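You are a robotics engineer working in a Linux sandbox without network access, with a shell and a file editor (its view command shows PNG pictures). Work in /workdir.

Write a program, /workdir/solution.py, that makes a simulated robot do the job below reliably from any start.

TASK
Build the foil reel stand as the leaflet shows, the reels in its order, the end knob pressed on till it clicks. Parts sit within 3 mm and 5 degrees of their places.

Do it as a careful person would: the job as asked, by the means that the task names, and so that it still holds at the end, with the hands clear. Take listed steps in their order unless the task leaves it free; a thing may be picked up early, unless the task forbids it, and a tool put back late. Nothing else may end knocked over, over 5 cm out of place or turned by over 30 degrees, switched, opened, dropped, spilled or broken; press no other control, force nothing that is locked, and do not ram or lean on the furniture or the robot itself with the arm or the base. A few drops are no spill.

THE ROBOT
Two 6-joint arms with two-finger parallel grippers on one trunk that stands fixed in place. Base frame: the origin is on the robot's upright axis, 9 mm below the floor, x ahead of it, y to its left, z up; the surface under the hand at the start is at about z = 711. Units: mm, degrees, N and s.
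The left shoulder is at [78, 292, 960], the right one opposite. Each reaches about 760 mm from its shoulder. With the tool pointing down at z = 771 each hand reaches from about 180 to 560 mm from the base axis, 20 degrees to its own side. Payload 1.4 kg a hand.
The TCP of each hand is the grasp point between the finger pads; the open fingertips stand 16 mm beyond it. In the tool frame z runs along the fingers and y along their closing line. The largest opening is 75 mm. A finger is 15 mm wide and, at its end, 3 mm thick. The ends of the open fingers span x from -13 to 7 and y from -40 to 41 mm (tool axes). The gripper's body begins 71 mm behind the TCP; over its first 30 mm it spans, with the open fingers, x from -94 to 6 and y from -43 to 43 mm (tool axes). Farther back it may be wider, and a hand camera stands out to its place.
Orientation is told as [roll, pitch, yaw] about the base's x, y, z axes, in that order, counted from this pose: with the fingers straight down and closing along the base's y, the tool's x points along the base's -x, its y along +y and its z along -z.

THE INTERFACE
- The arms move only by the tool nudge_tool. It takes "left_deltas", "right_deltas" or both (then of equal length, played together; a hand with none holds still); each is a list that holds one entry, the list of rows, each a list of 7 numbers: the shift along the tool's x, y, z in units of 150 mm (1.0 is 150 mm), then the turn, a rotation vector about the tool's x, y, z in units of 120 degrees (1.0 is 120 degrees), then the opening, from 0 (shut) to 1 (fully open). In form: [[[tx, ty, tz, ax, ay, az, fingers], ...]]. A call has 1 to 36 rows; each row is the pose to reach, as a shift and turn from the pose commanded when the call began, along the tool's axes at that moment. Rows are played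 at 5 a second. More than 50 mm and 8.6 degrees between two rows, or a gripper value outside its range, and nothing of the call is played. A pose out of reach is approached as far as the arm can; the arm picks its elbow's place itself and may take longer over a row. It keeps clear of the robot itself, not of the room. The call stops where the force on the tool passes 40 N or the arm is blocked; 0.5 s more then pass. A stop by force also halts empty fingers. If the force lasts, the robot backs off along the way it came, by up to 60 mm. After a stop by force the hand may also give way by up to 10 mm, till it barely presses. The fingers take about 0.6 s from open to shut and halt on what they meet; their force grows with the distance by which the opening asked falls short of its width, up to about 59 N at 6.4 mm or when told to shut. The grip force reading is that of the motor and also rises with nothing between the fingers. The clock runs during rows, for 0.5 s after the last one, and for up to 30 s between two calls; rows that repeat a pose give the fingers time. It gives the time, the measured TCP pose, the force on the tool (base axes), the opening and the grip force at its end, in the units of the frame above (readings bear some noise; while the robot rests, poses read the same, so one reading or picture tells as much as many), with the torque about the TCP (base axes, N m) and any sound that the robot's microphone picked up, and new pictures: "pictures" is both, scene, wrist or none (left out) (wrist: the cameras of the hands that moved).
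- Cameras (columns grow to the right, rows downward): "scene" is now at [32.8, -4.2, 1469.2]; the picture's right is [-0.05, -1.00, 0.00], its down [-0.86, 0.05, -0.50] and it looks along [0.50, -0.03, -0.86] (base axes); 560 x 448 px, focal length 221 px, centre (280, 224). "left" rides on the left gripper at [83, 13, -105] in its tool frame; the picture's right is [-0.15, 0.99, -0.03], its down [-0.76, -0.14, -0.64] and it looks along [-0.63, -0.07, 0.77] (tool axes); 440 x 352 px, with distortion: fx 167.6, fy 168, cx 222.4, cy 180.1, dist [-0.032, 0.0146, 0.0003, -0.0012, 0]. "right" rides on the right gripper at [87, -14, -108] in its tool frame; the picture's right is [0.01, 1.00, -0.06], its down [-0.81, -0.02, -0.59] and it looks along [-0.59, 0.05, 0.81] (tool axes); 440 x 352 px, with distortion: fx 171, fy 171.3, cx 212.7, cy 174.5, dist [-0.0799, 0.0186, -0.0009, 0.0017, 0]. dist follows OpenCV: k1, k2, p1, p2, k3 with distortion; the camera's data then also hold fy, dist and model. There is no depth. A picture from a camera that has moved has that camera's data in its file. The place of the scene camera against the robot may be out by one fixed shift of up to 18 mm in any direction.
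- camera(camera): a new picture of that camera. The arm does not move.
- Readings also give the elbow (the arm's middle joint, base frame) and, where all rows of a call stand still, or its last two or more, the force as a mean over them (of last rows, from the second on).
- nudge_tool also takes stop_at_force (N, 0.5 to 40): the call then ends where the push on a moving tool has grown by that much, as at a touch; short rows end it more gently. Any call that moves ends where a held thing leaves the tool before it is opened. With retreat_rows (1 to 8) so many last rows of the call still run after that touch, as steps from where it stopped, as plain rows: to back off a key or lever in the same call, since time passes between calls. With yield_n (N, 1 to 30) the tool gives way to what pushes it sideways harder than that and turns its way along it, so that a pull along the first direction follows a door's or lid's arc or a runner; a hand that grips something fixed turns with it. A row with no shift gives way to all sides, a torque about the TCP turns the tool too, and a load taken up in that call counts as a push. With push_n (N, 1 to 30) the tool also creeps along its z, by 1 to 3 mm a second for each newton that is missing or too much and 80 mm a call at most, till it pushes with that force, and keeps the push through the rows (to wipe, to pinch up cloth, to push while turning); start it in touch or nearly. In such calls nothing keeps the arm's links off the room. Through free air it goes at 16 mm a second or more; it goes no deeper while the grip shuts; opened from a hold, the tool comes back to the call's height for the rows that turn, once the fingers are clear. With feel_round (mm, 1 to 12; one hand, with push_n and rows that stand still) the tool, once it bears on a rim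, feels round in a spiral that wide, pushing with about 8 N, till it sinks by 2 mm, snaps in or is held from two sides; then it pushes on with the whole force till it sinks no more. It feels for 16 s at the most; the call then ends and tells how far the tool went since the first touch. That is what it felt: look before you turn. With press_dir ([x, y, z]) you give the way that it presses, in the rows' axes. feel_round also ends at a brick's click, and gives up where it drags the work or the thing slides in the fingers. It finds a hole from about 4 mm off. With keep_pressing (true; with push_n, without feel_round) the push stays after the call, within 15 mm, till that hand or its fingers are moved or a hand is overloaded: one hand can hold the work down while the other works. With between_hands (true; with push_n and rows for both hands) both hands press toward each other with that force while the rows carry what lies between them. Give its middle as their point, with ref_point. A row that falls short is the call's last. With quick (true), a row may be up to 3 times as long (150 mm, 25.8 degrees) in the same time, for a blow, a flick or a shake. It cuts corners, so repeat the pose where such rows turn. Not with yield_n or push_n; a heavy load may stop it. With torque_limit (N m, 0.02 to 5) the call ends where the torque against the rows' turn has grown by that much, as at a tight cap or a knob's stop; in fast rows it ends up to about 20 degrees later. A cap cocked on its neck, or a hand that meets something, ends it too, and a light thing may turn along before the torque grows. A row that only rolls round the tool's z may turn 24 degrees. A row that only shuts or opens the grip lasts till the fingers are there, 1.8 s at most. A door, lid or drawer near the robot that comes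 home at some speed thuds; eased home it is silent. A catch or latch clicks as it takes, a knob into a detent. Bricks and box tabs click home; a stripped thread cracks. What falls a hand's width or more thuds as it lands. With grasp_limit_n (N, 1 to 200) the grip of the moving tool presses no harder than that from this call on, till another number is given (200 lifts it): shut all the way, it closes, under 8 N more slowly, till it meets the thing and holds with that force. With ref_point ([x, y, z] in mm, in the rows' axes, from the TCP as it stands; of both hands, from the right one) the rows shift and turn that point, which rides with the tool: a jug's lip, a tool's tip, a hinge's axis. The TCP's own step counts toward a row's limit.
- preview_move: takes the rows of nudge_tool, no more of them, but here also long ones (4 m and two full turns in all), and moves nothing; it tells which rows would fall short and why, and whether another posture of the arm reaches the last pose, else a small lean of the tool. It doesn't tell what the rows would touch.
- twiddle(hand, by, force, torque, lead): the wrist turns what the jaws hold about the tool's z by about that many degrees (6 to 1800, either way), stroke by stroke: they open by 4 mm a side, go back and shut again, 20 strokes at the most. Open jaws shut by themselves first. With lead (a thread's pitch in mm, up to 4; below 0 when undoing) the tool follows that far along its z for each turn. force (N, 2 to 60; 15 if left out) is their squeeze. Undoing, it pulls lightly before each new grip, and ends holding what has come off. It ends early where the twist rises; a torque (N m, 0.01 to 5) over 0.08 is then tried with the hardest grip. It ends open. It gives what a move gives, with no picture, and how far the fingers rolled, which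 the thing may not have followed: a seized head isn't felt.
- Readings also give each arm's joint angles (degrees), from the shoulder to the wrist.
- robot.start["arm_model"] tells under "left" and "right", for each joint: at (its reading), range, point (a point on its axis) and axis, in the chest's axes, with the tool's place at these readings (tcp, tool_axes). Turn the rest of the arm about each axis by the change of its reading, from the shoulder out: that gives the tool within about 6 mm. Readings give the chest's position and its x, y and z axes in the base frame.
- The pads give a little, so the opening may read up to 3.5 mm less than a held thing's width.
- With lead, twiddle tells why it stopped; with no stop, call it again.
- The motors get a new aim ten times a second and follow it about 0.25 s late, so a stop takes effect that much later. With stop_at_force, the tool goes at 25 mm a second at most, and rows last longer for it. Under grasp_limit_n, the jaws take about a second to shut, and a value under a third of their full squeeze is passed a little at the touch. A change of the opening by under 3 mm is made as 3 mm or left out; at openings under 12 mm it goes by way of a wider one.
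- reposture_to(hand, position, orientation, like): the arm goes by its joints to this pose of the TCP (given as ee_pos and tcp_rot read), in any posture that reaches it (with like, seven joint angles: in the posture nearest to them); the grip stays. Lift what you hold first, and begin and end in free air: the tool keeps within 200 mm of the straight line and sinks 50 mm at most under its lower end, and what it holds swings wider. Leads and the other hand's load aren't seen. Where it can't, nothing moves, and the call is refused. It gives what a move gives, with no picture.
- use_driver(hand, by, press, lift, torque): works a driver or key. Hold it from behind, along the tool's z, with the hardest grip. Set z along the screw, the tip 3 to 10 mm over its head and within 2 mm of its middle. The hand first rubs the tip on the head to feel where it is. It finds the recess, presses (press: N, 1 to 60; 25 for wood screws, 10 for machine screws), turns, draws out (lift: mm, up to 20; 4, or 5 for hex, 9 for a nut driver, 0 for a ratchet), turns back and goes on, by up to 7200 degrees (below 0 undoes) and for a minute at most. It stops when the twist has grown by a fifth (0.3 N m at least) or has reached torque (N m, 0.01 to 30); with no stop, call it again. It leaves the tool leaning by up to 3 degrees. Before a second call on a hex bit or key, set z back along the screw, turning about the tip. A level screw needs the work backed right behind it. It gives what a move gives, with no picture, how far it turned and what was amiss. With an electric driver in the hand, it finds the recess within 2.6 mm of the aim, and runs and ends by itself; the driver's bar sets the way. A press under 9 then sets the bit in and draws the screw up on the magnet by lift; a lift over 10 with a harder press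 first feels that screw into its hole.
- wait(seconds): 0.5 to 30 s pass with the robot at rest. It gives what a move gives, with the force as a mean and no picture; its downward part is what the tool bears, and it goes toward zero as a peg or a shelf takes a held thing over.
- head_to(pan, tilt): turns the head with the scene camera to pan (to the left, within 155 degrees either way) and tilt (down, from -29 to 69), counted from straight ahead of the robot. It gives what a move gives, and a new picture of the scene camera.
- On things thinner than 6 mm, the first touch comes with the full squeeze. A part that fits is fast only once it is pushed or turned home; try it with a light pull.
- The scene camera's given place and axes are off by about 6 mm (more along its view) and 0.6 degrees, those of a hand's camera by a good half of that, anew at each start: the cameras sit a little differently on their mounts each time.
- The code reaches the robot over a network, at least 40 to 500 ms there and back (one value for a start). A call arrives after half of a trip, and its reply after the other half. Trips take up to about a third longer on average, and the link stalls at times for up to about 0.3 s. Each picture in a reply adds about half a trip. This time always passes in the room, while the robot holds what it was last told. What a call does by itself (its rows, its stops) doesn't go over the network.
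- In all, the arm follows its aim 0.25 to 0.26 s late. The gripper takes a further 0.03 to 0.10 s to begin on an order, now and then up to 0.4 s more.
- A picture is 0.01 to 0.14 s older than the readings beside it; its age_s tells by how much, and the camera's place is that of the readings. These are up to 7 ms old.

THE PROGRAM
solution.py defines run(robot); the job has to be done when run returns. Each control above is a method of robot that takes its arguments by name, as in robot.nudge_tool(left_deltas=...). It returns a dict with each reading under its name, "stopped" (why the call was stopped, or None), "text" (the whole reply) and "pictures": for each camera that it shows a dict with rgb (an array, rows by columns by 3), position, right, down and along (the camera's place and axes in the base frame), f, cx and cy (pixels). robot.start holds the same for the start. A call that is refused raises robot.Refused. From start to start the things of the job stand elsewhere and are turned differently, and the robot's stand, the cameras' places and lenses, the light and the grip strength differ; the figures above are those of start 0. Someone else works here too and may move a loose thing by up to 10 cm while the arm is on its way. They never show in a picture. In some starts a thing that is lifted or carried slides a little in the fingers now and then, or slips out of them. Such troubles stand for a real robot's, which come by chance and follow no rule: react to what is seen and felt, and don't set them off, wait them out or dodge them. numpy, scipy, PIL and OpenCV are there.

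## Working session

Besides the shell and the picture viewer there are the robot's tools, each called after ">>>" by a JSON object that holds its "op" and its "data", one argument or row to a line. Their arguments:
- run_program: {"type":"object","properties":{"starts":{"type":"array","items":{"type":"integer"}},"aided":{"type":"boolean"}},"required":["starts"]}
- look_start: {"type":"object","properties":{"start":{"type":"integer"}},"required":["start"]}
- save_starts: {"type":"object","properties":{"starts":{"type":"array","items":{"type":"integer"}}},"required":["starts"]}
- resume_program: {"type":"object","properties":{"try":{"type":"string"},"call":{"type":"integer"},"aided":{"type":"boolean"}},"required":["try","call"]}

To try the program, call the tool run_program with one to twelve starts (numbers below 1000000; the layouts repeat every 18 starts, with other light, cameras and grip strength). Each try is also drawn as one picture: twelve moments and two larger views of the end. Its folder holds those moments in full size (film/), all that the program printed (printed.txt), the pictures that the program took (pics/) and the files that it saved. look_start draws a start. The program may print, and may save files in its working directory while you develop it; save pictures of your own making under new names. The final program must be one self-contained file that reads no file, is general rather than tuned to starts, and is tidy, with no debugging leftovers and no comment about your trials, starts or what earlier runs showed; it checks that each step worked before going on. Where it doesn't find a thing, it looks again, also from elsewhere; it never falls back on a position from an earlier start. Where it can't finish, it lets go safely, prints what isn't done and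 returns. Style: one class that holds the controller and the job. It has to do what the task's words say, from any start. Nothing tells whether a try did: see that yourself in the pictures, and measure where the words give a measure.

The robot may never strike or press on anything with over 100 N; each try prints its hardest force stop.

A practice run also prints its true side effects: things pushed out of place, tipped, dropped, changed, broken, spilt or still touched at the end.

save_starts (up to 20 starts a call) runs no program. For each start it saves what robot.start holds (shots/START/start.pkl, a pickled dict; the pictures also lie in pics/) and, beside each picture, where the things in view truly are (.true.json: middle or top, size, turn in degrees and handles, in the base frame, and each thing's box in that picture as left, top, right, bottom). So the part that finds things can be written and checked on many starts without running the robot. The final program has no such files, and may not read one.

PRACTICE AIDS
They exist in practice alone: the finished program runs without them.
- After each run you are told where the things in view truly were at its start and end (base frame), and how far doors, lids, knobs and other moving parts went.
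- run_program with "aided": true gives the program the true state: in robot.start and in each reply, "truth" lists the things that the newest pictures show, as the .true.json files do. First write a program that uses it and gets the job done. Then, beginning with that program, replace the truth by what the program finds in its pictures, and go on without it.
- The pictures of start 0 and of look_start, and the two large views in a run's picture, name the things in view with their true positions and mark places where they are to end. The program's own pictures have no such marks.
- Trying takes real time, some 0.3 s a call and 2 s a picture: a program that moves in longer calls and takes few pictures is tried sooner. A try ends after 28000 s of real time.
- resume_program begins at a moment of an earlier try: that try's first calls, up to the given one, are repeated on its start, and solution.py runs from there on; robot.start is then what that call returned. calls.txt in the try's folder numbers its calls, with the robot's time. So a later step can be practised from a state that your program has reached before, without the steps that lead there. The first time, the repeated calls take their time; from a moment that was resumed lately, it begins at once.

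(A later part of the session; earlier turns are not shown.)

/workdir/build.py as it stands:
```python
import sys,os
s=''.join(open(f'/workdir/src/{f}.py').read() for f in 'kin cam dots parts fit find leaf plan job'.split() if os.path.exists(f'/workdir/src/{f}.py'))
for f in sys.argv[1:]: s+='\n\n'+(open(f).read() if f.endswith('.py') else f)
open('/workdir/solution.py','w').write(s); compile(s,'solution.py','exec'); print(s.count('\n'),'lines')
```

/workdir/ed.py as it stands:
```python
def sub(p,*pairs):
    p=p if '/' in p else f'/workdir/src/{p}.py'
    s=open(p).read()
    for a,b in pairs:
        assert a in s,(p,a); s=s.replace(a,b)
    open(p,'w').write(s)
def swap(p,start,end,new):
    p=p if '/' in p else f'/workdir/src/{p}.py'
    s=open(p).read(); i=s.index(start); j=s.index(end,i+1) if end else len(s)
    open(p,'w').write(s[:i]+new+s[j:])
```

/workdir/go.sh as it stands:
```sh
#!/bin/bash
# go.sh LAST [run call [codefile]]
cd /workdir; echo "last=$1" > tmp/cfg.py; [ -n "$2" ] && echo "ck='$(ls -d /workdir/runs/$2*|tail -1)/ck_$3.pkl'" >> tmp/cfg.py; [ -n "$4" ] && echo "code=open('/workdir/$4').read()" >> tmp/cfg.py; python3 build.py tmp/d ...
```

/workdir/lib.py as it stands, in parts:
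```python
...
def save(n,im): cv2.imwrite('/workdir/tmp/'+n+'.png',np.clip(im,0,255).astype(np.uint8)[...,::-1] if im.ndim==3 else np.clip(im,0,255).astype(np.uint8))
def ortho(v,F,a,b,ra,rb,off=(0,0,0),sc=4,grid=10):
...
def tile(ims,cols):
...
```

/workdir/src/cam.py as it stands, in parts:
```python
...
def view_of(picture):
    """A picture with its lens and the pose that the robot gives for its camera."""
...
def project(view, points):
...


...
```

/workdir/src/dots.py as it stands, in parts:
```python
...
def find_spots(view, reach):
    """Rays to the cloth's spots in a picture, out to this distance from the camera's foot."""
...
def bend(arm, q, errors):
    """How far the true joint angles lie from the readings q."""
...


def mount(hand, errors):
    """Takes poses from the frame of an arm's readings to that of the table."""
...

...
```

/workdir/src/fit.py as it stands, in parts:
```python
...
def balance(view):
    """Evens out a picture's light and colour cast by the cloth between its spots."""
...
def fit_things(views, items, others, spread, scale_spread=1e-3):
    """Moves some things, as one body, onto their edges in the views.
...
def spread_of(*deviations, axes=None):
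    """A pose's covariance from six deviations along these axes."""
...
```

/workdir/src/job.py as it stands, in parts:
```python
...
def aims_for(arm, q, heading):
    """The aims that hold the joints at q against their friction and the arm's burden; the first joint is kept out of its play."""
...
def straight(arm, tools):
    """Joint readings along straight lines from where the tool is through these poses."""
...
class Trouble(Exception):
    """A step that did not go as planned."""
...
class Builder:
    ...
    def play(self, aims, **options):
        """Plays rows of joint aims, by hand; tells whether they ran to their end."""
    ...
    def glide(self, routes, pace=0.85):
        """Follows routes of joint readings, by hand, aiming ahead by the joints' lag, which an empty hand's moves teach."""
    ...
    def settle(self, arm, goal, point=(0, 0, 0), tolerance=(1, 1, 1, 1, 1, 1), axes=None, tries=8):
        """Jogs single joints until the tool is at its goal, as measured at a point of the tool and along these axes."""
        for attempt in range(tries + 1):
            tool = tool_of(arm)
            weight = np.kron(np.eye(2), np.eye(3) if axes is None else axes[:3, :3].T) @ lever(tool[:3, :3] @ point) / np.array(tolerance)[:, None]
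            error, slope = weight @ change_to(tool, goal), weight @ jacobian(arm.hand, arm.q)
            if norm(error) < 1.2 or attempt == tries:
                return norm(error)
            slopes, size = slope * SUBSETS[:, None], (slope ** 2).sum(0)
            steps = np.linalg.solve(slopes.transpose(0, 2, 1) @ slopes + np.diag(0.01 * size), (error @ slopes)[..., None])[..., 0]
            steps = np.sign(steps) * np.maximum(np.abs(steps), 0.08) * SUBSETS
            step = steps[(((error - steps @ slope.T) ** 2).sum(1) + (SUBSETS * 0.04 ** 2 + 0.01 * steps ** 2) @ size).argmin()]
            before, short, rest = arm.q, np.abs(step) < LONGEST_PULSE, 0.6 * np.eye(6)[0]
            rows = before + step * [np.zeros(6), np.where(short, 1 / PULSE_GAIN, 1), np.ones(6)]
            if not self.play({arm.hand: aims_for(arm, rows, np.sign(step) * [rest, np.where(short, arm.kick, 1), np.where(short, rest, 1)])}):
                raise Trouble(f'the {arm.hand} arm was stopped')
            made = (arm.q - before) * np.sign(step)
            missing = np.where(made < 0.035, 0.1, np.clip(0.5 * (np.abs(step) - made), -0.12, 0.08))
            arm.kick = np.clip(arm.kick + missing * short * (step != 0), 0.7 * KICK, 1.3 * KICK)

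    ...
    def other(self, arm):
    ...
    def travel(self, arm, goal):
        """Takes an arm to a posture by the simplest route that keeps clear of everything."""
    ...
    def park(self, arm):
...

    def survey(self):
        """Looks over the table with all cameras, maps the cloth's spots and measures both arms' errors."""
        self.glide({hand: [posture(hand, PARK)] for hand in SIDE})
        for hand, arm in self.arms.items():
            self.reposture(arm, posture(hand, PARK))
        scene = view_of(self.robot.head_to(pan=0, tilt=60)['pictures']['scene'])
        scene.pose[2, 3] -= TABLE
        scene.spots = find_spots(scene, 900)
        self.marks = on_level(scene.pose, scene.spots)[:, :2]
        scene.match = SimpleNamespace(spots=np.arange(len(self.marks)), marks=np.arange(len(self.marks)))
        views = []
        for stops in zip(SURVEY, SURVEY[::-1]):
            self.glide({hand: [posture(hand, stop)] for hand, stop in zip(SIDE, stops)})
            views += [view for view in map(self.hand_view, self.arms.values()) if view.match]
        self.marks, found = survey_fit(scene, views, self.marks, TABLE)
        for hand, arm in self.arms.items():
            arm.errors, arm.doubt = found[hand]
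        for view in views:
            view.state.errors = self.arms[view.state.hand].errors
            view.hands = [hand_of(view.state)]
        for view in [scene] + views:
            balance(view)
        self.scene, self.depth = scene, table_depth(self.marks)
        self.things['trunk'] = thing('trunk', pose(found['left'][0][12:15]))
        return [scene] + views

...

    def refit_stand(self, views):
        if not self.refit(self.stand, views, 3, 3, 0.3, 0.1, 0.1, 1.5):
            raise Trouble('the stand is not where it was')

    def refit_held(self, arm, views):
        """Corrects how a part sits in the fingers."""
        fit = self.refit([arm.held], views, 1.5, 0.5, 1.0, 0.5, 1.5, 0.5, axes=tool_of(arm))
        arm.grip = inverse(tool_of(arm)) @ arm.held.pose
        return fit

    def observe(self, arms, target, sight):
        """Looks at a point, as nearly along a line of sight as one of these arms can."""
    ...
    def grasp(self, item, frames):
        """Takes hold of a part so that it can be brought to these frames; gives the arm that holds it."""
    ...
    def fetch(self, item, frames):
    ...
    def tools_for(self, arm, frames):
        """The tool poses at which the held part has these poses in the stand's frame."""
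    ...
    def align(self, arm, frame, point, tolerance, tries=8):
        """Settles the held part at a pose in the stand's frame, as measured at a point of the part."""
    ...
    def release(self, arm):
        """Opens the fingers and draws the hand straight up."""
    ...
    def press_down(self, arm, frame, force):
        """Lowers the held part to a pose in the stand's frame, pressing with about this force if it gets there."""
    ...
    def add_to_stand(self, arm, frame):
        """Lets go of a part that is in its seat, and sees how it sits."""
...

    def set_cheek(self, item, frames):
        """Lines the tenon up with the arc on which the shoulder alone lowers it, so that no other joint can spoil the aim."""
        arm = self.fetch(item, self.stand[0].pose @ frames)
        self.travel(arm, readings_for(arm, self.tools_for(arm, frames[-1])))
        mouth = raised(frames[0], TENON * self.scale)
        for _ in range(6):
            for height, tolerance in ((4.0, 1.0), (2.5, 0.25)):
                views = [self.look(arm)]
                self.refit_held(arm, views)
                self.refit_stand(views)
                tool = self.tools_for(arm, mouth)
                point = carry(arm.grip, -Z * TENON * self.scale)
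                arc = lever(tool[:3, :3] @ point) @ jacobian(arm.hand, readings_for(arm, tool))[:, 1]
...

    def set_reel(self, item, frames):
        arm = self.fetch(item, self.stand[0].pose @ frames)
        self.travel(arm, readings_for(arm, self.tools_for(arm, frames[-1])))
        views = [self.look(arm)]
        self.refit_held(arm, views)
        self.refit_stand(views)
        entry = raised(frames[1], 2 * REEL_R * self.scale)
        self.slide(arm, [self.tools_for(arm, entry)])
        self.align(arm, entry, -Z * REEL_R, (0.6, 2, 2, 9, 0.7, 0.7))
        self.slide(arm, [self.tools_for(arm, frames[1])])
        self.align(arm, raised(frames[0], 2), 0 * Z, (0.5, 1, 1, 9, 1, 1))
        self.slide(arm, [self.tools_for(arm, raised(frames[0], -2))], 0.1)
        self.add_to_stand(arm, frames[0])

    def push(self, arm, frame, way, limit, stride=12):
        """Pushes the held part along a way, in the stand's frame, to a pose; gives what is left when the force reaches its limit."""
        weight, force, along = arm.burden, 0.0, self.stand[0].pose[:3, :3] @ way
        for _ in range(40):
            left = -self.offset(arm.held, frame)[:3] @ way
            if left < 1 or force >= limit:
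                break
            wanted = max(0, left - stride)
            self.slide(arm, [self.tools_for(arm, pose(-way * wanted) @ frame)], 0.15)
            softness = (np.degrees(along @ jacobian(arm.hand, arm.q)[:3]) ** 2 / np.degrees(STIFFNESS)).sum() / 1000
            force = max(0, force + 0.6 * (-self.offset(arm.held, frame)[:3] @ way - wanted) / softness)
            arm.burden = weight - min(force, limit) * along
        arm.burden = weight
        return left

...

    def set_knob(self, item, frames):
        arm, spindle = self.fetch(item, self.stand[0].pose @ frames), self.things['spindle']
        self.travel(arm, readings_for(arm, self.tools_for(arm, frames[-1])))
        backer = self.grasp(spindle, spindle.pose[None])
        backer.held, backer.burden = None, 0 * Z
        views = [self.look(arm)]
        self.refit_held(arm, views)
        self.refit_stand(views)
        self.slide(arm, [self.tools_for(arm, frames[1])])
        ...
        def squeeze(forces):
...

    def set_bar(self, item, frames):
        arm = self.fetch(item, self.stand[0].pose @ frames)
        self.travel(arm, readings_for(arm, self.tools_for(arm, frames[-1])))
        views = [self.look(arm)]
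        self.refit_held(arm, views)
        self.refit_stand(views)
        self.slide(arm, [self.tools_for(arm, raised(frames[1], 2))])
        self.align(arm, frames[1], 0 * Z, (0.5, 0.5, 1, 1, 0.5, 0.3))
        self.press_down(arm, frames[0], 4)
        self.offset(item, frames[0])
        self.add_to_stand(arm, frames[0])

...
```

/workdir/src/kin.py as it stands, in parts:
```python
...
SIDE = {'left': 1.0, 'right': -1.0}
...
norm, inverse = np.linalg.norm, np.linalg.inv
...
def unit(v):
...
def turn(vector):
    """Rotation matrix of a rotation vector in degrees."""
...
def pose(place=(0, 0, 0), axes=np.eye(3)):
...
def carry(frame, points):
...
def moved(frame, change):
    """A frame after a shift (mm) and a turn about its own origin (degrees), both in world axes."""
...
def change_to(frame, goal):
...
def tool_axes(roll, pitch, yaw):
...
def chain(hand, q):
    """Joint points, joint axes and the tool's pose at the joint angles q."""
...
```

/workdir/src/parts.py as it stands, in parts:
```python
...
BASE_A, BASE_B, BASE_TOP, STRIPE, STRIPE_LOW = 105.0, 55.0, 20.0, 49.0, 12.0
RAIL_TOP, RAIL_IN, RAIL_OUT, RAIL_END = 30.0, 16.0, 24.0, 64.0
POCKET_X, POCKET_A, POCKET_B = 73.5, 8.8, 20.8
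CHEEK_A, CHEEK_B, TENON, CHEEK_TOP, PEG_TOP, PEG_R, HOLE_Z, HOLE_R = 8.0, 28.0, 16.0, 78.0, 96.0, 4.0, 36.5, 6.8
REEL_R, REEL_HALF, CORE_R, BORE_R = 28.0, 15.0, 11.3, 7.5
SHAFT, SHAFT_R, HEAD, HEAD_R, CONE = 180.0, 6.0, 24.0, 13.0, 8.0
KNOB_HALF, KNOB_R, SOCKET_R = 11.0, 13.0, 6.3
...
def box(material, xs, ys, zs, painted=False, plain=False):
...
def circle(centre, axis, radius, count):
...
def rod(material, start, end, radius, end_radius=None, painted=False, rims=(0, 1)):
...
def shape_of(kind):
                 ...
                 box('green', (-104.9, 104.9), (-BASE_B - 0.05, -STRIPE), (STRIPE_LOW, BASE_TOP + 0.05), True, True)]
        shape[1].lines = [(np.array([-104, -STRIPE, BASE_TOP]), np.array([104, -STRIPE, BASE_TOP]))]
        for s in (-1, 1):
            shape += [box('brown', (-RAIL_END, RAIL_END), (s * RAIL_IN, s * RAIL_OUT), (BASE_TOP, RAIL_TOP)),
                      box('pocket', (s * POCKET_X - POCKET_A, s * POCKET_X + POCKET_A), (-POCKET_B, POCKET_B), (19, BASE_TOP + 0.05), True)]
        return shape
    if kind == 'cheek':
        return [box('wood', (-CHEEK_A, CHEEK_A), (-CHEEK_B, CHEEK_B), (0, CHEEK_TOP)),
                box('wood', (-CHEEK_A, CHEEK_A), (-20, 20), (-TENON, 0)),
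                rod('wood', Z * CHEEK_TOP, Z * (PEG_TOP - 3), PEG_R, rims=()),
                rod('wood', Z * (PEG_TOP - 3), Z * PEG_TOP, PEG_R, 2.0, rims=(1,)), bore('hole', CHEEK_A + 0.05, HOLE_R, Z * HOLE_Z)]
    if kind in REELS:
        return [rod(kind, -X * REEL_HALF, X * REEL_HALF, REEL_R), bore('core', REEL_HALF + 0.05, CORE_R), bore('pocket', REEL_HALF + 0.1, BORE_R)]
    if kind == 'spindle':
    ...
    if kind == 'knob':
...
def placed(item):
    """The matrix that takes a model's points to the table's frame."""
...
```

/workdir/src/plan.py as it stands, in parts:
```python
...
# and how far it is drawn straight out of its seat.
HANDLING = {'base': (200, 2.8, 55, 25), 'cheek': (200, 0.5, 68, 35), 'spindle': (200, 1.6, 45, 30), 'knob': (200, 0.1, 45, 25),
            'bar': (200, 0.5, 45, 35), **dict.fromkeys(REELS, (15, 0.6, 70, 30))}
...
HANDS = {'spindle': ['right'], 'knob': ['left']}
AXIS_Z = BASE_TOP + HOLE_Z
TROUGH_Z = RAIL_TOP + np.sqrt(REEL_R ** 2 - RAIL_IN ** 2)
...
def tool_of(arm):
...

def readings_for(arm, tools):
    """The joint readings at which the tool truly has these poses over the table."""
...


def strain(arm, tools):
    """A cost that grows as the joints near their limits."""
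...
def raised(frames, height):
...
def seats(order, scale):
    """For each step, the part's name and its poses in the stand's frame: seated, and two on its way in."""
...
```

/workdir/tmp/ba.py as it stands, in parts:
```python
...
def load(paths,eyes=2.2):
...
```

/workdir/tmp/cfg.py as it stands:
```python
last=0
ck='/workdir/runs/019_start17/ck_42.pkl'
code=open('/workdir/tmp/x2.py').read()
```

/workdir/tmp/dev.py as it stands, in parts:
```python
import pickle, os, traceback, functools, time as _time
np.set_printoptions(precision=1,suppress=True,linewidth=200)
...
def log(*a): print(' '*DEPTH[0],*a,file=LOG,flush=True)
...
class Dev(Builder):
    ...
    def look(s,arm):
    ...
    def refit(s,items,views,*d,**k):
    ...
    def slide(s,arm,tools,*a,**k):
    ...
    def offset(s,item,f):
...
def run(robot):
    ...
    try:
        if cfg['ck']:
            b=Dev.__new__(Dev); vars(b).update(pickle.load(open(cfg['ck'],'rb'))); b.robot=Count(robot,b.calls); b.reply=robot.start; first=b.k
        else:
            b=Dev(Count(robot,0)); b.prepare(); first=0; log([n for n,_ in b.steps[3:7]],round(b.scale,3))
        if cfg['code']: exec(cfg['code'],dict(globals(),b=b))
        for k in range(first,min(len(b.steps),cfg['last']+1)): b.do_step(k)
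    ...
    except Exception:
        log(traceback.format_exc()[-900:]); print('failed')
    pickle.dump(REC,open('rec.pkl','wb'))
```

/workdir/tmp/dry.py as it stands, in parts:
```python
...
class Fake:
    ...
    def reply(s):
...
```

View /workdir/tmp/a.png

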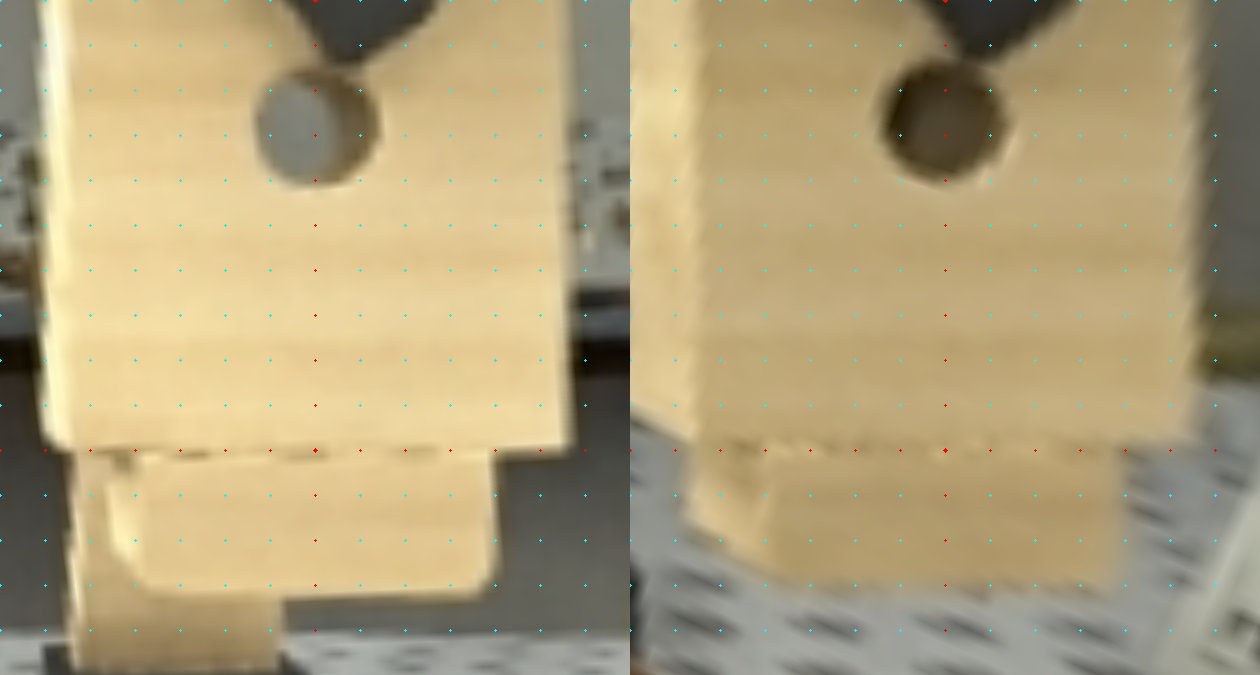

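```bash
cd /workdir && python3 - <<'E'
from ed import *
sub('parts',("78.0, 96.0, 4.0, 36.5, 6.8","78.0, 96.0, 4.0, 36.0, 6.9"),
("                box('wood', (-CHEEK_A, CHEEK_A), (-20, 20), (-TENON, 0)),\n",
 "                box('wood', (-CHEEK_A, CHEEK_A), (-TENON_B, TENON_B), (2 - TENON, 0)),\n                box('wood', (2 - CHEEK_A, CHEEK_A - 2), (2 - TENON_B, TENON_B - 2), (-TENON, 0)),\n"),
("POCKET_X, POCKET_A, POCKET_B = 73.5, 8.8, 20.8","POCKET_X, POCKET_A, POCKET_B, TENON_B = 73.5, 8.8, 20.8, 20.0"))
sub('plan',("AXIS_Z = BASE_TOP + HOLE_Z","AXIS_Z = BASE_TOP + HOLE_Z - HOLE_R + SHAFT_R"))
sub('job',("""        for attempt in range(tries + 1):
            tool = tool_of(arm)
""","""        least = np.inf
        for attempt in range(tries + 1):
            tool = tool_of(arm)
"""),("""            if norm(error) < 1.2 or attempt == tries:
                return norm(error)
""","""            least = min(least, norm(error))
            if least < 1.2 or attempt == tries or norm(error) > least + 1.5:
                return norm(error)
"""))
swap('job',"    def refit_stand(","    def refit_held(",'''    def refit_stand(self, views, along=3):
        """Corrects the stand's pose by its base and cheeks; gives its shift along its own axes."""
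        before, rigid = self.stand[0].pose, self.stand[:3]
        if not self.refit(rigid, views, along, 3, 0.3, 0.1, 0.1, 1.5, axes=before):
            raise Trouble('the stand is not where it was')
        for item in self.stand[3:]:
            item.pose = rigid[0].pose @ inverse(before) @ item.pose
        return (inverse(before) @ rigid[0].pose)[:3, 3]

''')
swap('job',"    def set_cheek(","    def set_reel(",'''    def bring(self, arm, frame):
        """Carries the held part to a pose in the stand's frame and takes a look at both."""
        self.travel(arm, readings_for(arm, self.tools_for(arm, frame)))
        views = [self.look(arm)]
        self.refit_held(arm, views)
        self.refit_stand(views)
        return views

    def set_cheek(self, item, frames):
        """Dips one corner of the tenon into the pocket, draws it into the pocket's corner and rights the cheek."""
        def tilted(lean, share, ahead, height):
            inward = np.array([-np.sign(mouth[0, 3]), lean, 0])
            corner = (inward * (CHEEK_A, TENON_B, 0) - Z * TENON) * self.scale
            tilt = turn(share * np.cross(Z, inward * (10, 6, 0)))
            return pose(inward * (0.7, 1, 0) * ahead + Z * height) @ mouth @ pose(corner, tilt) @ pose(-corner)

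        arm, mouth = self.fetch(item, self.stand[0].pose @ frames), raised(frames[0], TENON * self.scale)
        for lean in 2 * sorted((1, -1), key=lambda lean: strain(arm, self.tools_for(arm, tilted(lean, 1, 0, 0)))):
            self.bring(arm, tilted(lean, 1, -5, 26))
            self.slide(arm, [self.tools_for(arm, tilted(lean, 1, -2.5, 4))], 0.2)
            self.align(arm, tilted(lean, 1, -2.5, 4), -Z * TENON, (0.7, 0.7, 1.2, 1, 1, 0.7), 4)
            self.slide(arm, [self.tools_for(arm, tilted(lean, *stage)) for stage in ((1, -2.5, -2.5), (1, 6, -4), (0.5, 4, -10))], 0.06)
            if self.offset(item, tilted(lean, 0.5, 0, 0))[2] < -3.5:
                self.slide(arm, [self.tools_for(arm, tilted(lean, 0, 1, -14))], 0.1)
                self.press_down(arm, frames[0], 2)
                if self.offset(item, frames[0])[2] < 2:
                    return self.add_to_stand(arm, frames[0])
            self.slide(arm, [raised(tool_of(arm), 30)])
        raise Trouble('a cheek does not go into its pocket')

''')
swap('job',"    def push(","    def set_knob(",'''    def thread(self, arm, frame):
        """Pushes the held spindle toward a pose in the stand's frame; tells whether it got there without shoving the stand."""
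        bias = np.zeros(6)
        for _ in range(30):
            left = self.offset(arm.held, frame)[0]
            if left < 1.5:
                return True
            wanted = pose(X * max(0, left - 13)) @ frame
            self.slide(arm, [self.tools_for(arm, moved(wanted, bias))], 0.15)
            bias = np.clip(bias - 0.5 * self.offset(arm.held, wanted), *np.outer((-1, 1), (10, 4, 4, 0, 1.2, 1.2)))
            log('bias', bias)
            if self.refit_stand([self.look(arm)], 6)[0] < -5:
                break
        return False

    def set_spindle(self, item, frames):
        arm = self.fetch(item, self.stand[0].pose @ frames)
        views = self.bring(arm, frames[-1])
        views += self.observe([self.other(arm)], carry(placed(item), -X * (SHAFT - 20)), self.stand[0].pose[:3, :3] @ (0.2, 1, -0.5))
        self.refit_stand(views)
        self.refit_held(arm, views)
        self.park(self.other(arm))
        tip = -X * SHAFT * self.scale
        for aside in (0 * Z, -2 * Z, 2 * Z, 2 * Y, -2 * Y):
            out = min(self.offset(item, frames[0])[0] + 8, 5 - tip[0])
            frame = frames[0] @ pose(axes=turn(np.degrees(np.cross(tip, aside)) / (tip @ tip)))
            self.slide(arm, [self.tools_for(arm, pose(X * out) @ frame)], 0.15)
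            self.align(arm, pose(X * out) @ frame, -X * SHAFT, (2, 0.7, 0.7, 9, 0.4, 0.4), 5)
            if self.thread(arm, frame):
                return self.add_to_stand(arm, frames[0])
        raise Trouble('the spindle does not go through')

''')
sub('/workdir/tmp/dev.py',("first=b.k\n","first=b.k\n            for t in b.things.values(): t.shape=shape_of(t.kind)\n            b.steps=seats([b.steps[k][0] for k in (3,6,5,4)],b.scale)\n"))
E
./go.sh 7 019 270
```

```text
1679 lines
```

>>> {"op": "resume_program", "data": {
  "try": "019_start17",
  "call": 270
}}

```text
start 17: the program ran to its end; ended at 438 s after 11 calls; force stops 0; side effects: reel spindle is still touched; picture: runs/024_start17/film.png
truly, at the start (base frame, mm): reel stand base middle [499.0, -58.0, 707.0], turned -80.0 degrees; stand cheek middle [466.0, 203.0, 750.0], turned -90.0 degrees; stand cheek middle [468.0, 136.0, 750.0], turned -92.0 degrees; copper foil reel middle [312.0, 118.0, 726.0], turned -114.0 degrees; silver foil reel middle [311.0, 242.0, 726.0], turned 85.0 degrees; red foil reel middle [312.0, 56.0, 726.0], turned -114.0 degrees; dark foil reel middle [311.0, 180.0, 726.0], turned -118.0 degrees; steel spindle middle [285.0, -280.0, 713.0], turned -1.0 degrees; top bar middle [417.0, -330.0, 701.0], turned -16.0 degrees; blue end knob middle [283.0, -77.0, 709.0], turned -90.0 degrees; leaflet middle [692.0, -127.0, 834.0], turned -92.0 degrees
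truly, at the end (base frame, mm): reel stand base middle [427.0, -32.0, 707.0], turned -89.0 degrees; stand cheek middle [425.0, 38.0, 750.0], turned -89.0 degrees; stand cheek middle [428.0, -103.0, 750.0], turned -89.0 degrees; copper foil reel middle [426.0, 16.0, 743.0], turned 1.0 degrees; silver foil reel middle [426.0, -13.0, 743.0], turned 1.0 degrees; red foil reel middle [427.0, -52.0, 743.0], turned 1.0 degrees; dark foil reel middle [428.0, -80.0, 743.0], turned -179.0 degrees; steel spindle middle [435.0, -227.0, 747.0], turned -152.0 degrees; top bar middle [417.0, -330.0, 701.0], turned -16.0 degrees; blue end knob middle [283.0, -77.0, 709.0], turned -90.0 degrees; leaflet middle [692.0, -127.0, 834.0], turned -92.0 degrees
failed
```

```bash
cd /workdir && ./lg "" 170 | grep -v 'slide' | awk '!/offset/ || (k++%2==0)'
```

```text
runs/024_start17
 == CK 270 spindle t 417.7
 273 fit spindle 0.86/165 [0.7 -0.1 0.2 0 0 0 ]
 277 settle [-2.5 0 0.7 0 0.1 0.3] 3 ->0.6
 278 fingers right 0 24.1 53.2 [0.1 0.1 0 ]
 281 fit spindle 0.88/69 [1.8 0.4 -1.4 -0.3 -2.2 0.5]
 281 fit base None
 ion.py", line 1674, in run
 for k in range(first,min(len(b.steps),cfg['last']+1)): b.do_step(k)
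 ~~~~~~~~~^^^
 File "solution.py", line 1663, in do_step
 s.checkpoint(s.steps[k][0],k=k); return super().do_step(k)
 ~~~~~~~~~~~~~~~^^^
 File "solution.py", line 1610, in do_step
 getattr(self, 'set_reel' if item.kind in REELS else 'set_' + item.kind)(item, frames)
 ~~~~~~~~~~~~~~~~~~~~~~~~~~~~~~~~~~~~~~~~~~~~~~~~~~~~~~~~~~~~~~~~~~~~~~~^^^^^^^^^^^^^^
 File "solution.py", line 1498, in set_spindle
 views = self.bring(arm, frames[-1])
 File "solution.py", line 1442, in bring
 self.refit_stand(views)
 ~~~~~~~~~~~~~~~~^^^^^^^
 File "solution.py", line 1340, in refit_stand
 raise Trouble('the stand is not where it was')
<run_path>.Trouble: the stand is not where it was
```

```bash
cd /workdir && cat > tmp/pf.py <<'E'
from lib import *
# pf.py RUN scale crop n:name,name ...  : shows probes (green borne, red not)
d=sorted(glob.glob('runs/'+sys.argv[1]+'*'))[-1]; sc=float(sys.argv[2]); crop=int(sys.argv[3]); ims=[]
for a in sys.argv[4:]:
    n,_,name=a.partition(':'); v,T=pickle.load(open(f'{d}/v{n}.pkl','rb')); raw=v.rgb; v.rgb=raw.astype(np.float32); balance(v)
    for t in T.values(): t.shape=shape_of(t.kind)
    I=[t for nm in name.split(',') for k,t in T.items() if k==nm.replace('_',' ') or t.kind==nm]; O=[t for t in T.values() if not any(t is i for i in I)]
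    f=fit_things([v],I,O,spread_of(3,3,.3,.1,.1,1.5)); print(n,'%.2f/%d'%(f.share,f.count),f.change)
    im=cv2.resize(raw,None,fx=sc,fy=sc,interpolation=cv2.INTER_CUBIC); c=project(v,I[0].pose[:3,3])
    if f.count:
        for p,ok,w in zip(f.probes['pixels'],f.borne,f.probes['weight']): cv2.circle(im,tuple(((p+.5)*sc).astype(int).tolist()),1+(w>.5),(0,255,0) if ok else (255,0,0),-1)
        c=f.probes['pixels'].mean(0)
    if crop:
        c=np.clip((c*sc).astype(int),crop//2,np.array(im.shape[1::-1])-crop//2); im=im[c[1]-crop//2:c[1]+crop//2,c[0]-crop//2:c[0]+crop//2]
    im=np.ascontiguousarray(im[::-1,::-1] if v.state else im); cv2.putText(im,n,(3,14),0,.5,(255,0,0),1); ims.append(im)
save('a',tile(ims,min(len(ims),max(1,1500//ims[0].shape[1]))))
E
./py tmp/pf.py 024 3 800 281:base,cheek
```

```text
281 0.00/0 [0. 0. 0. 0. 0. 0.]
```

View /workdir/tmp/a.png

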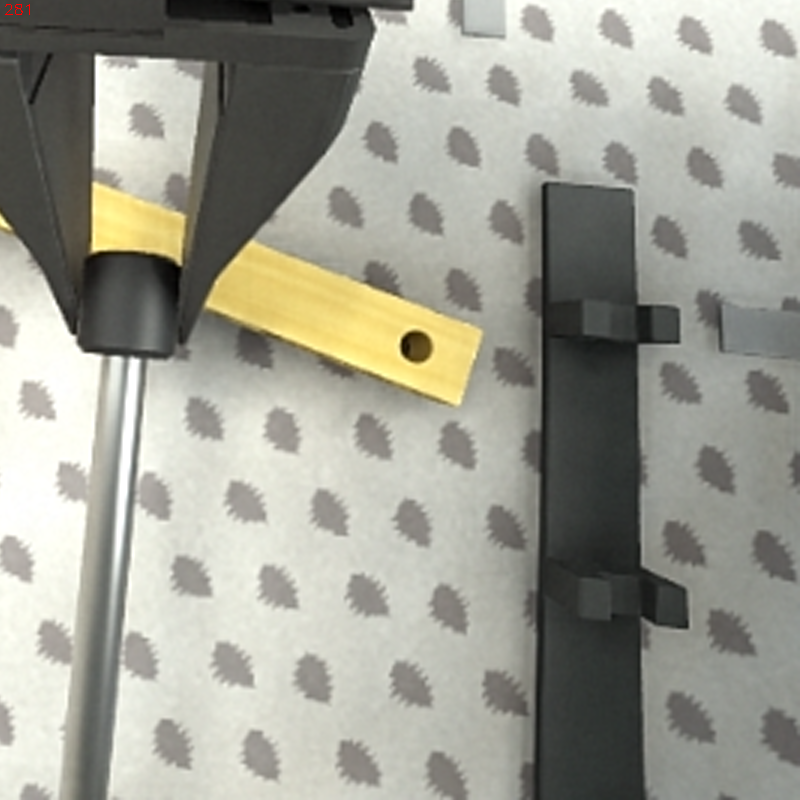

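```bash
cd /workdir && python3 - <<'E'
from ed import *
sub('plan',("def readings_for(","""def limbs_of(arm):
    points = carry(mount(arm.hand, arm.errors), chain(arm.hand, arm.q + bend(arm, arm.q, arm.errors))[0])
    tool = tool_of(arm)
    links = [(points[k], points[k + 1], 48) for k in (1, 2, 3)] + [(carry(tool, (0, 0, -125)), carry(tool, (80, 0, -115)), 26)]
    shape = [rod('hand', start - radius * unit(end - start), end + radius * unit(end - start), radius) for start, end, radius in links]
    return SimpleNamespace(kind='hand', pose=pose(), scale=1.0, shape=shape)


def readings_for("""))
sub('job',("    def survey(self):",'''    def overview(self):
        """A new picture of the scene camera."""
        view = view_of(self.robot.camera(camera='scene')['pictures']['scene'])
        view.pose, view.hands = self.scene.pose, [model(arm) for arm in self.arms.values() for model in (hand_of, limbs_of)]
        view.spots = find_spots(view, 900)
        balance(view)
        return view

    def survey(self):'''),
("""            if self.refit_stand([self.look(arm)], 6)[0] < -5:""","""            if self.refit_stand([self.overview()], 6, 0.1)[0] < -5:"""),
("def refit_stand(self, views, along=3):","def refit_stand(self, views, along=3.0, across=3.0):"),("along, 3, 0.3, 0.1, 0.1, 1.5, axes=before","along, *across * np.array([1, 0.1, 0.03, 0.03, 0.5]), axes=before"),
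("""        views = self.bring(arm, frames[-1])
        views += self.observe(""","""        self.travel(arm, readings_for(arm, self.tools_for(arm, frames[-1])))
        views = [self.look(arm)] + self.observe("""))
E
./go.sh 7 019 270
```

```text
1695 lines
```

>>> {"op": "resume_program", "data": {
  "try": "019_start17",
  "call": 270
}}

```text
start 17: the program ran to its end; ended at 482 s after 47 calls; force stops 0; side effects: the hand isn't clear of reel cheek; picture: runs/025_start17/film.png
truly, at the start (base frame, mm): reel stand base middle [499.0, -58.0, 707.0], turned -80.0 degrees; stand cheek middle [466.0, 203.0, 750.0], turned -90.0 degrees; stand cheek middle [468.0, 136.0, 750.0], turned -92.0 degrees; copper foil reel middle [312.0, 118.0, 726.0], turned -114.0 degrees; silver foil reel middle [311.0, 242.0, 726.0], turned 85.0 degrees; red foil reel middle [312.0, 56.0, 726.0], turned -114.0 degrees; dark foil reel middle [311.0, 180.0, 726.0], turned -118.0 degrees; steel spindle middle [285.0, -280.0, 713.0], turned -1.0 degrees; top bar middle [417.0, -330.0, 701.0], turned -16.0 degrees; blue end knob middle [283.0, -77.0, 709.0], turned -90.0 degrees; leaflet middle [692.0, -127.0, 834.0], turned -92.0 degrees
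truly, at the end (base frame, mm): reel stand base middle [427.0, -31.0, 707.0], turned -89.0 degrees; stand cheek middle [425.0, 39.0, 750.0], turned -89.0 degrees; stand cheek middle [429.0, -101.0, 750.0], turned -88.0 degrees; copper foil reel middle [426.0, 17.0, 744.0], turned 1.0 degrees; silver foil reel middle [427.0, -12.0, 744.0], turned 1.0 degrees; red foil reel middle [428.0, -40.0, 744.0], turned -179.0 degrees; dark foil reel middle [428.0, -69.0, 744.0], turned -179.0 degrees; steel spindle middle [428.0, -37.0, 745.0], turned -3.0 degrees; top bar middle [417.0, -330.0, 701.0], turned -16.0 degrees; blue end knob middle [283.0, -77.0, 709.0], turned -90.0 degrees; leaflet middle [692.0, -127.0, 834.0], turned -92.0 degrees
```

```bash
cd /workdir && ./lg "" 170 | grep -v 'slide' | awk '!/offset/ || (k++%2==0)'
```

```text
runs/025_start17
 == CK 270 spindle t 417.7
 273 fit spindle 0.83/161 [0.9 -0.1 0.1 0 0 0 ]
 275 settle [-1.2 0.5 1.2 0 0.5 -0.3] 1 ->0.4
 276 fingers right 0 24.1 53.0 [-0.3 0.6 0.7]
 281 fit base 0.95/140 [0.7 0.3 -0.6 0 0.1 0 ]
 281 fit spindle 0.79/112 [1.5 0.2 -0.3 -0.3 -0.2 0.5]
 282 offset spindle [188.1 2.4 4.5 0.3 0.3 -1 ]
 284 settle [-0.2 0.1 -0.2 -0.3 -0.2 0.5] 1 ->0.9
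 285 offset spindle [-0.9 0.6 0.9 -0.1 0.5 -0.5]
 bias [0.4 -0.3 -0.4 0 -0.3 0.2]
 286 fit base 0.94/127 [-0.8 0 0 0 0 0 ]
 287 offset spindle [0.6 0.3 1.2 -0.2 0.4 -0.4]
 bias [0.1 -0.5 -1 0 -0.5 0.4]
 288 fit base 0.94/126 [0 0 0 0 0 0.]
 289 offset spindle [1.9 0.7 1.5 -0.2 -0.1 -0.5]
 bias [-0.8 -0.8 -1.8 0 -0.4 0.7]
 290 fit base 0.94/126 [0 0 0 0 0 0.]
 291 offset spindle [-0.1 0.5 -0.2 -0.4 0.5 -0.2]
 bias [-0.8 -1 -1.7 0 -0.6 0.8]
 292 fit base 0.95/127 [0 0 0 0 0 0.]
 293 offset spindle [1.1 1.8 1.4 0 -0.1 -0.1]
 bias [-1.3 -2 -2.4 0 -0.6 0.8]
 294 fit base 0.95/126 [0 0 0 0 0 0.]
 295 offset spindle [2.9 1.9 1.8 0.3 -0.6 0 ]
 bias [-2.8 -2.9 -3.3 0 -0.3 0.8]
 296 fit base 0.88/126 [-0.1 0 0 0 0 0 ]
 297 offset spindle [-0.6 0.6 -0.4 0.2 0.4 -0.1]
 bias [-2.5 -3.2 -3.1 0 -0.5 0.9]
 298 fit base 0.89/127 [0 0 0 0 0 0.]
 299 offset spindle [0.6 2.1 1.6 0.6 0.1 -0.1]
 bias [-2.7 -4 -3.9 0 -0.6 1 ]
 300 fit base 0.85/127 [-0.1 0 0 0 0 0 ]
 301 offset spindle [2.1 1.5 0.4 0.2 0.5 -0.5]
 bias [-3.8 -4 -4 0 -0.8 1.2]
 302 fit base 0.80/126 [0 0 0 0 0 0.]
 303 offset spindle [-0.6 2 0.4 0.2 0.8 -0.3]
 bias [-3.5 -4 -4 0 -1.2 1.2]
 304 fit base 0.81/126 [-0.2 0 0 0 0 0 ]
 305 offset spindle [-0.2 2.4 2.1 0.6 -0.6 0.3]
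 bias [-3.4 -4 -4 0 -0.9 1 ]
 306 fit base 0.81/127 [-0.1 0 0 0 0 0 ]
 307 offset spindle [3 2 0.6 0.1 -0.1 -0.4]
 bias [-4.9 -4 -4 0 -0.9 1.2]
 308 fit base 0.82/126 [-0.1 0 0 0 0 0 ]
 309 offset spindle [0.5 2.4 1.4 0.3 0.1 -0.2]
 bias [-5.1 -4 -4 0 -0.9 1.2]
 310 fit base 0.82/124 [0 0 0 0 0 0.]
 311 offset spindle [-1.1 2.1 0.7 0.4 0.3 0.1]
 bias [-4.6 -4 -4 0 -1.1 1.2]
 312 fit base 0.86/121 [-0.1 0 0 0 0 0 ]
 313 offset spindle [-0.8 2.2 1.6 0.4 0.4 0 ]
 bias [-4.2 -4 -4 0 -1.2 1.2]
 314 fit base 0.82/120 [0 0 0 0 0 0.]
 315 fingers right 39.0 39.0 0.1 [-1.1 1.2 -0.2]
 317 fit base 1.00/252 [-0.2 -0.1 0.7 -0.2 -0.1 0 ]
 317 fit spindle 0.74/47 [2.2 1.1 0 0 0.3 0.6]
 == CK 317 end t 481.5
```

```bash
cd /workdir && python3 - <<'E'
from ed import *
sub('job',("""            bias = np.clip(bias - 0.5 * self.offset(arm.held, wanted), *np.outer((-1, 1), (10, 4, 4, 0, 1.2, 1.2)))
            log('bias', bias)
""","""            bias = bias * (1, 0.6, 0.6, 0, 0.6, 0.6) - 0.5 * self.offset(arm.held, wanted)
"""))
sub('plan',("'spindle': (200, 1.6,","'spindle': (200, 1.2,"))
swap('job',"    def set_knob(","    def set_bar(",'''    def squeeze(self, arm, backer):
        """Presses both hands toward each other along the stand, harder and harder, till there is a click."""
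        def rows(forces):
            aims = {one.hand: [] for one in pair}
            for force, (one, sign) in product(forces, zip(pair, (-1, 1))):
                one.burden = sign * force * along
                aims[one.hand].append(aims_for(one, starts[one.hand], np.zeros(6)) + trims[one.hand] * force)
                one.burden = 0 * Z
            return aims

        pair, along, clicks = (arm, backer), self.stand[0].pose[:3, 0], self.clicks
        starts, tools = {one.hand: one.q for one in pair}, {one.hand: tool_of(one) for one in pair}
        trims = dict.fromkeys(SIDE, 0)
        for force in range(2, 35, 2):
            ok = self.play(rows(force - np.array([1, 0])))
            log(force, *[(h, np.kron(np.eye(2), self.stand[0].pose[:3, :3].T) @ change_to(tools[h], tool_of(a)), self.reply[h + '_force']) for h, a in self.arms.items()])
            if self.clicks > clicks or not ok:
                break
        if ok:
            self.play(rows(np.linspace(force, 0, 14)))

    def set_knob(self, item, frames):
        arm, spindle = self.fetch(item, self.stand[0].pose @ frames), self.things['spindle']
        self.travel(arm, readings_for(arm, self.tools_for(arm, frames[-1])))
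        backer = self.grasp(spindle, spindle.pose[None])
        backer.burden, backer.burden_at = 0 * Z, backer.grip[:3, 3]
        self.bring(arm, frames[-1])
        self.slide(arm, [self.tools_for(arm, frames[1]), self.tools_for(arm, pose(X * 8) @ frames[1])])
        self.align(arm, pose(X * 8) @ frames[1], X * KNOB_HALF, (2, 0.7, 0.7, 9, 0.6, 0.6))
        self.slide(arm, [self.tools_for(arm, frames[0])], 0.1)
        self.offset(item, frames[0])
        self.squeeze(arm, backer)
        self.offset(item, frames[0])
        self.release(backer)
        self.add_to_stand(arm, frames[0])

''')
E
./go.sh 9 025 317
```

```text
1696 lines
```

>>> {"op": "resume_program", "data": {
  "try": "025_start17",
  "call": 317
}}

```text
start 17: the program ran to its end; ended at 498 s after 8 calls; force stops 0; side effects: knob holder is still touched; picture: runs/026_start17/film.png
truly, at the start (base frame, mm): reel stand base middle [499.0, -58.0, 707.0], turned -80.0 degrees; stand cheek middle [466.0, 203.0, 750.0], turned -90.0 degrees; stand cheek middle [468.0, 136.0, 750.0], turned -92.0 degrees; copper foil reel middle [312.0, 118.0, 726.0], turned -114.0 degrees; silver foil reel middle [311.0, 242.0, 726.0], turned 85.0 degrees; red foil reel middle [312.0, 56.0, 726.0], turned -114.0 degrees; dark foil reel middle [311.0, 180.0, 726.0], turned -118.0 degrees; steel spindle middle [285.0, -280.0, 713.0], turned -1.0 degrees; top bar middle [417.0, -330.0, 701.0], turned -16.0 degrees; blue end knob middle [283.0, -77.0, 709.0], turned -90.0 degrees; leaflet middle [692.0, -127.0, 834.0], turned -92.0 degrees
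truly, at the end (base frame, mm): reel stand base middle [427.0, -31.0, 707.0], turned -89.0 degrees; stand cheek middle [425.0, 39.0, 750.0], turned -89.0 degrees; stand cheek middle [429.0, -101.0, 750.0], turned -88.0 degrees; copper foil reel middle [426.0, 17.0, 744.0], turned 1.0 degrees; silver foil reel middle [427.0, -12.0, 744.0], turned 1.0 degrees; red foil reel middle [428.0, -40.0, 744.0], turned -179.0 degrees; dark foil reel middle [428.0, -69.0, 744.0], turned -179.0 degrees; steel spindle middle [428.0, -37.0, 745.0], turned -2.0 degrees; top bar middle [417.0, -330.0, 701.0], turned -16.0 degrees; blue end knob middle [283.0, -77.0, 709.0], turned -90.0 degrees; leaflet middle [692.0, -127.0, 834.0], turned -92.0 degrees
failed
```

```bash
cd /workdir && ./lg "" 170 | sed 's/array//g; s/[(),]//g'
```

```text
runs/026_start17
 == CK 317 knob t 481.6
 320 fit knob 1.00/63 [2.5 -0.2 -0.5 0 0 -0.5]
 324 settle [-1.1 0.3 0 -0.2 0.2 -0.2] 3 ->0.5
 325 fingers left 0 31.6 52.5 [1.4 -0.1 0 ]
 do_stepk
 ~~~~~~~~~^^^
 File "solution.py" line 1680 in do_step
 s.checkpoints.steps[k][0]k=k; return super.do_stepk
 ~~~~~~~~~~~~~~~^^^
 File "solution.py" line 1627 in do_step
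 getattrself 'set_reel' if item.kind in REELS else 'set_' + item.kinditem frames
 ~~~~~~~~~~~~~~~~~~~~~~~~~~~~~~~~~~~~~~~~~~~~~~~~~~~~~~~~~~~~~~~~~~~~~~~^^^^^^^^^^^^^^
 File "solution.py" line 1550 in set_knob
 arm spindle = self.fetchitem self.stand[0].pose @ frames self.things['spindle']
 ~~~~~~~~~~^^^^^^^^^^^^^^^^^^^^^^^^^^^^^^^^^^^
 File "solution.py" line 1411 in fetch
 arm = self.graspitem frames
 File "solution.py" line 1405 in grasp
 raise Troublef'the fingers missed the {item.kind}'
<run_path>.Trouble: the fingers missed the knob
```

```bash
cd /workdir && python3 - <<'E'
from ed import *
sub('/workdir/tmp/dev.py',("log(traceback.format_exc()[-900:])","log('EXC',[(f.name,f.lineno) for f in traceback.extract_tb(sys.exc_info()[2])][-4:],repr(sys.exc_info()[1]))"),("import pickle, os,","import pickle, os, sys,"))
E
ls runs/026*/film runs/026*/pics | head -30; ./py vw.py 026 7 600 320:knob 320r:knob
```

```text
runs/026_start17/film:
00_418s.png
01_418s.png
02_441s.png
03_441s.png
04_441s.png
05_464s.png
06_464s.png
07_490s.png
08_490s.png
09_490s.png
10_498s.png
11_498s.png

runs/026_start17/pics:
361_right.json
361_right.png
365_left.json
365_left.png
```

View /workdir/tmp/a.png

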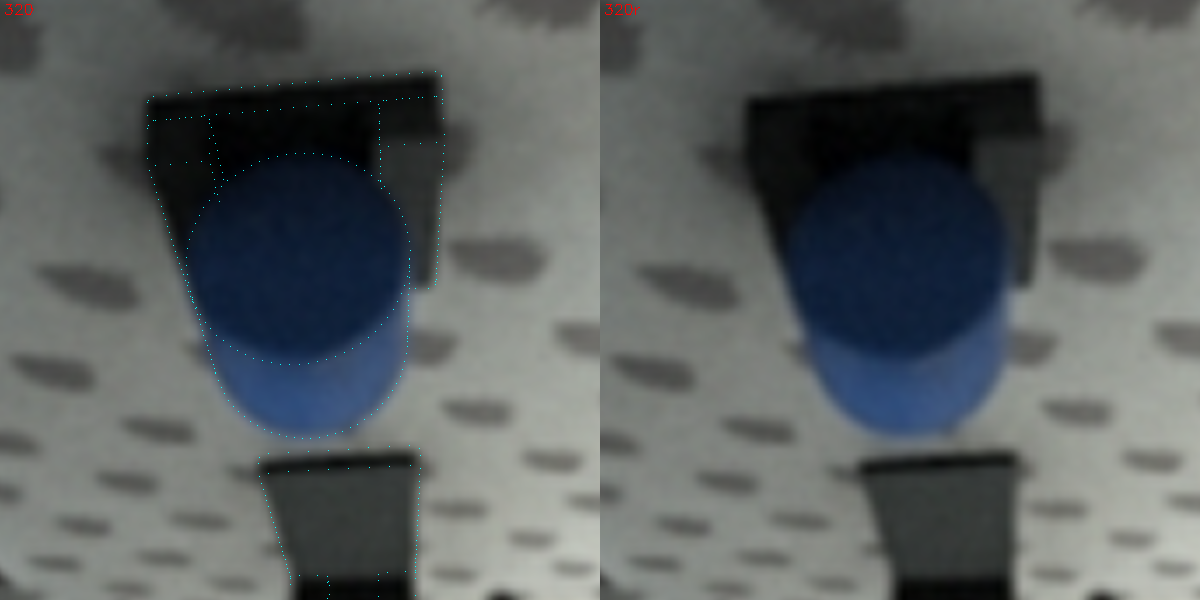

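```bash
cd /workdir && cat > tmp/o1.py <<'E'
from lib import *
ims=[]
for n in (53,55):
    v,T=pickle.load(open(f'runs/023_start17/v{n}.pkl','rb')); F=v.hands[0].pose; s=np.sign(carry(inverse(F),v.pose[:3,3])[1])
    im=ortho(v,F,X,Z,(-45,25),(-35,30),(9.5*s,0,0),8,5)
    P=np.array([(10,-40),(8,-13),(5,16),(-3,16),(-26,-13),(-49,-40)]); cv2.polylines(im,[((P-(-45,-35))*8).astype(np.int32)],False,(0,255,0))
    ims.append(im)
save('a',tile(ims,2))
R=pickle.load(open('runs/026_start17/rec.pkl','rb')); v,T=pickle.load(open('runs/026_start17/v320.pkl','rb')); a=v.state; a.q=R[-1]['left'][1]; t=inverse(T['knob'].pose)@tool_of(a); print(t, T['knob'].pose[:3,3], inverse(T['knob'].pose)@T['knob rack'].pose[:,3])
E
./py tmp/o1.py
```

```text
[[-0.71 -0.    0.71 -7.2 ]
 [-0.    1.    0.    0.46]
 [-0.71  0.   -0.71  8.29]
 [ 0.    0.    0.    1.  ]] [273.26 -83.52  15.79] [ -2.35   0.41 -15.79   1.  ]
```

View /workdir/tmp/a.png

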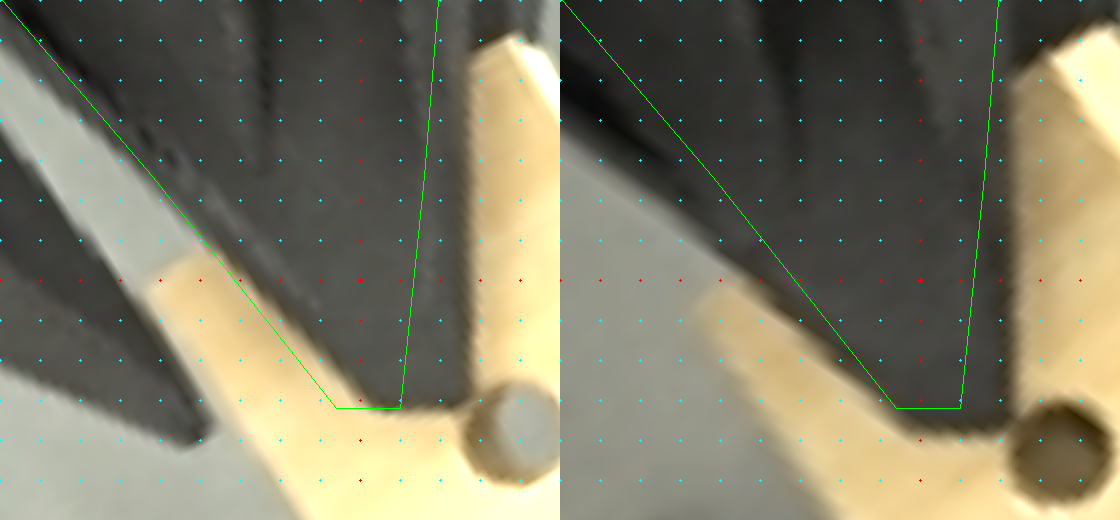

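```bash
cd /workdir && sed -i 's/(9.5\*s,0,0),8,5/(0,10*s,0),6,5/; s/))\*8)/))*6)/' tmp/o1.py && ./py tmp/o1.py >/dev/null && echo ok
```

```text
ok
```

View /workdir/tmp/a.png

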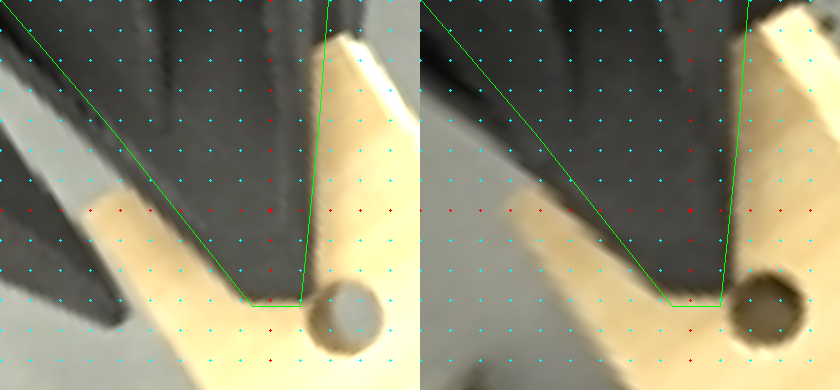

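```bash
cd /workdir && cat > tmp/x2.py <<'E'
arm=b.arms['right']; arm.opening=30
for p in (25,10,0,-15,-30,-45,-55):
    T=lambda z: pose((440,-225,z),tool_axes(0,p,0))
    b.glide({'right':straight(arm,[raised(tool_of(arm),20),T(90)] if p==25 else [raised(tool_of(arm),20)])+[readings_for(arm,T(45))]}); b.look(arm)
    b.slide(arm,[T(11)],.1); b.look(arm); t=tool_of(arm)
    log(p,'%.1f'%t[2,3],'model %.1f'%-min(t[2,:3]@(x,y,16) for x in (-3,5) for y in (-17,17)),t[2,:3]*57.3)
b.slide(arm,[T(70)])
E
./go.sh 0 019 42 tmp/x2.py
```

```text
1696 lines
```

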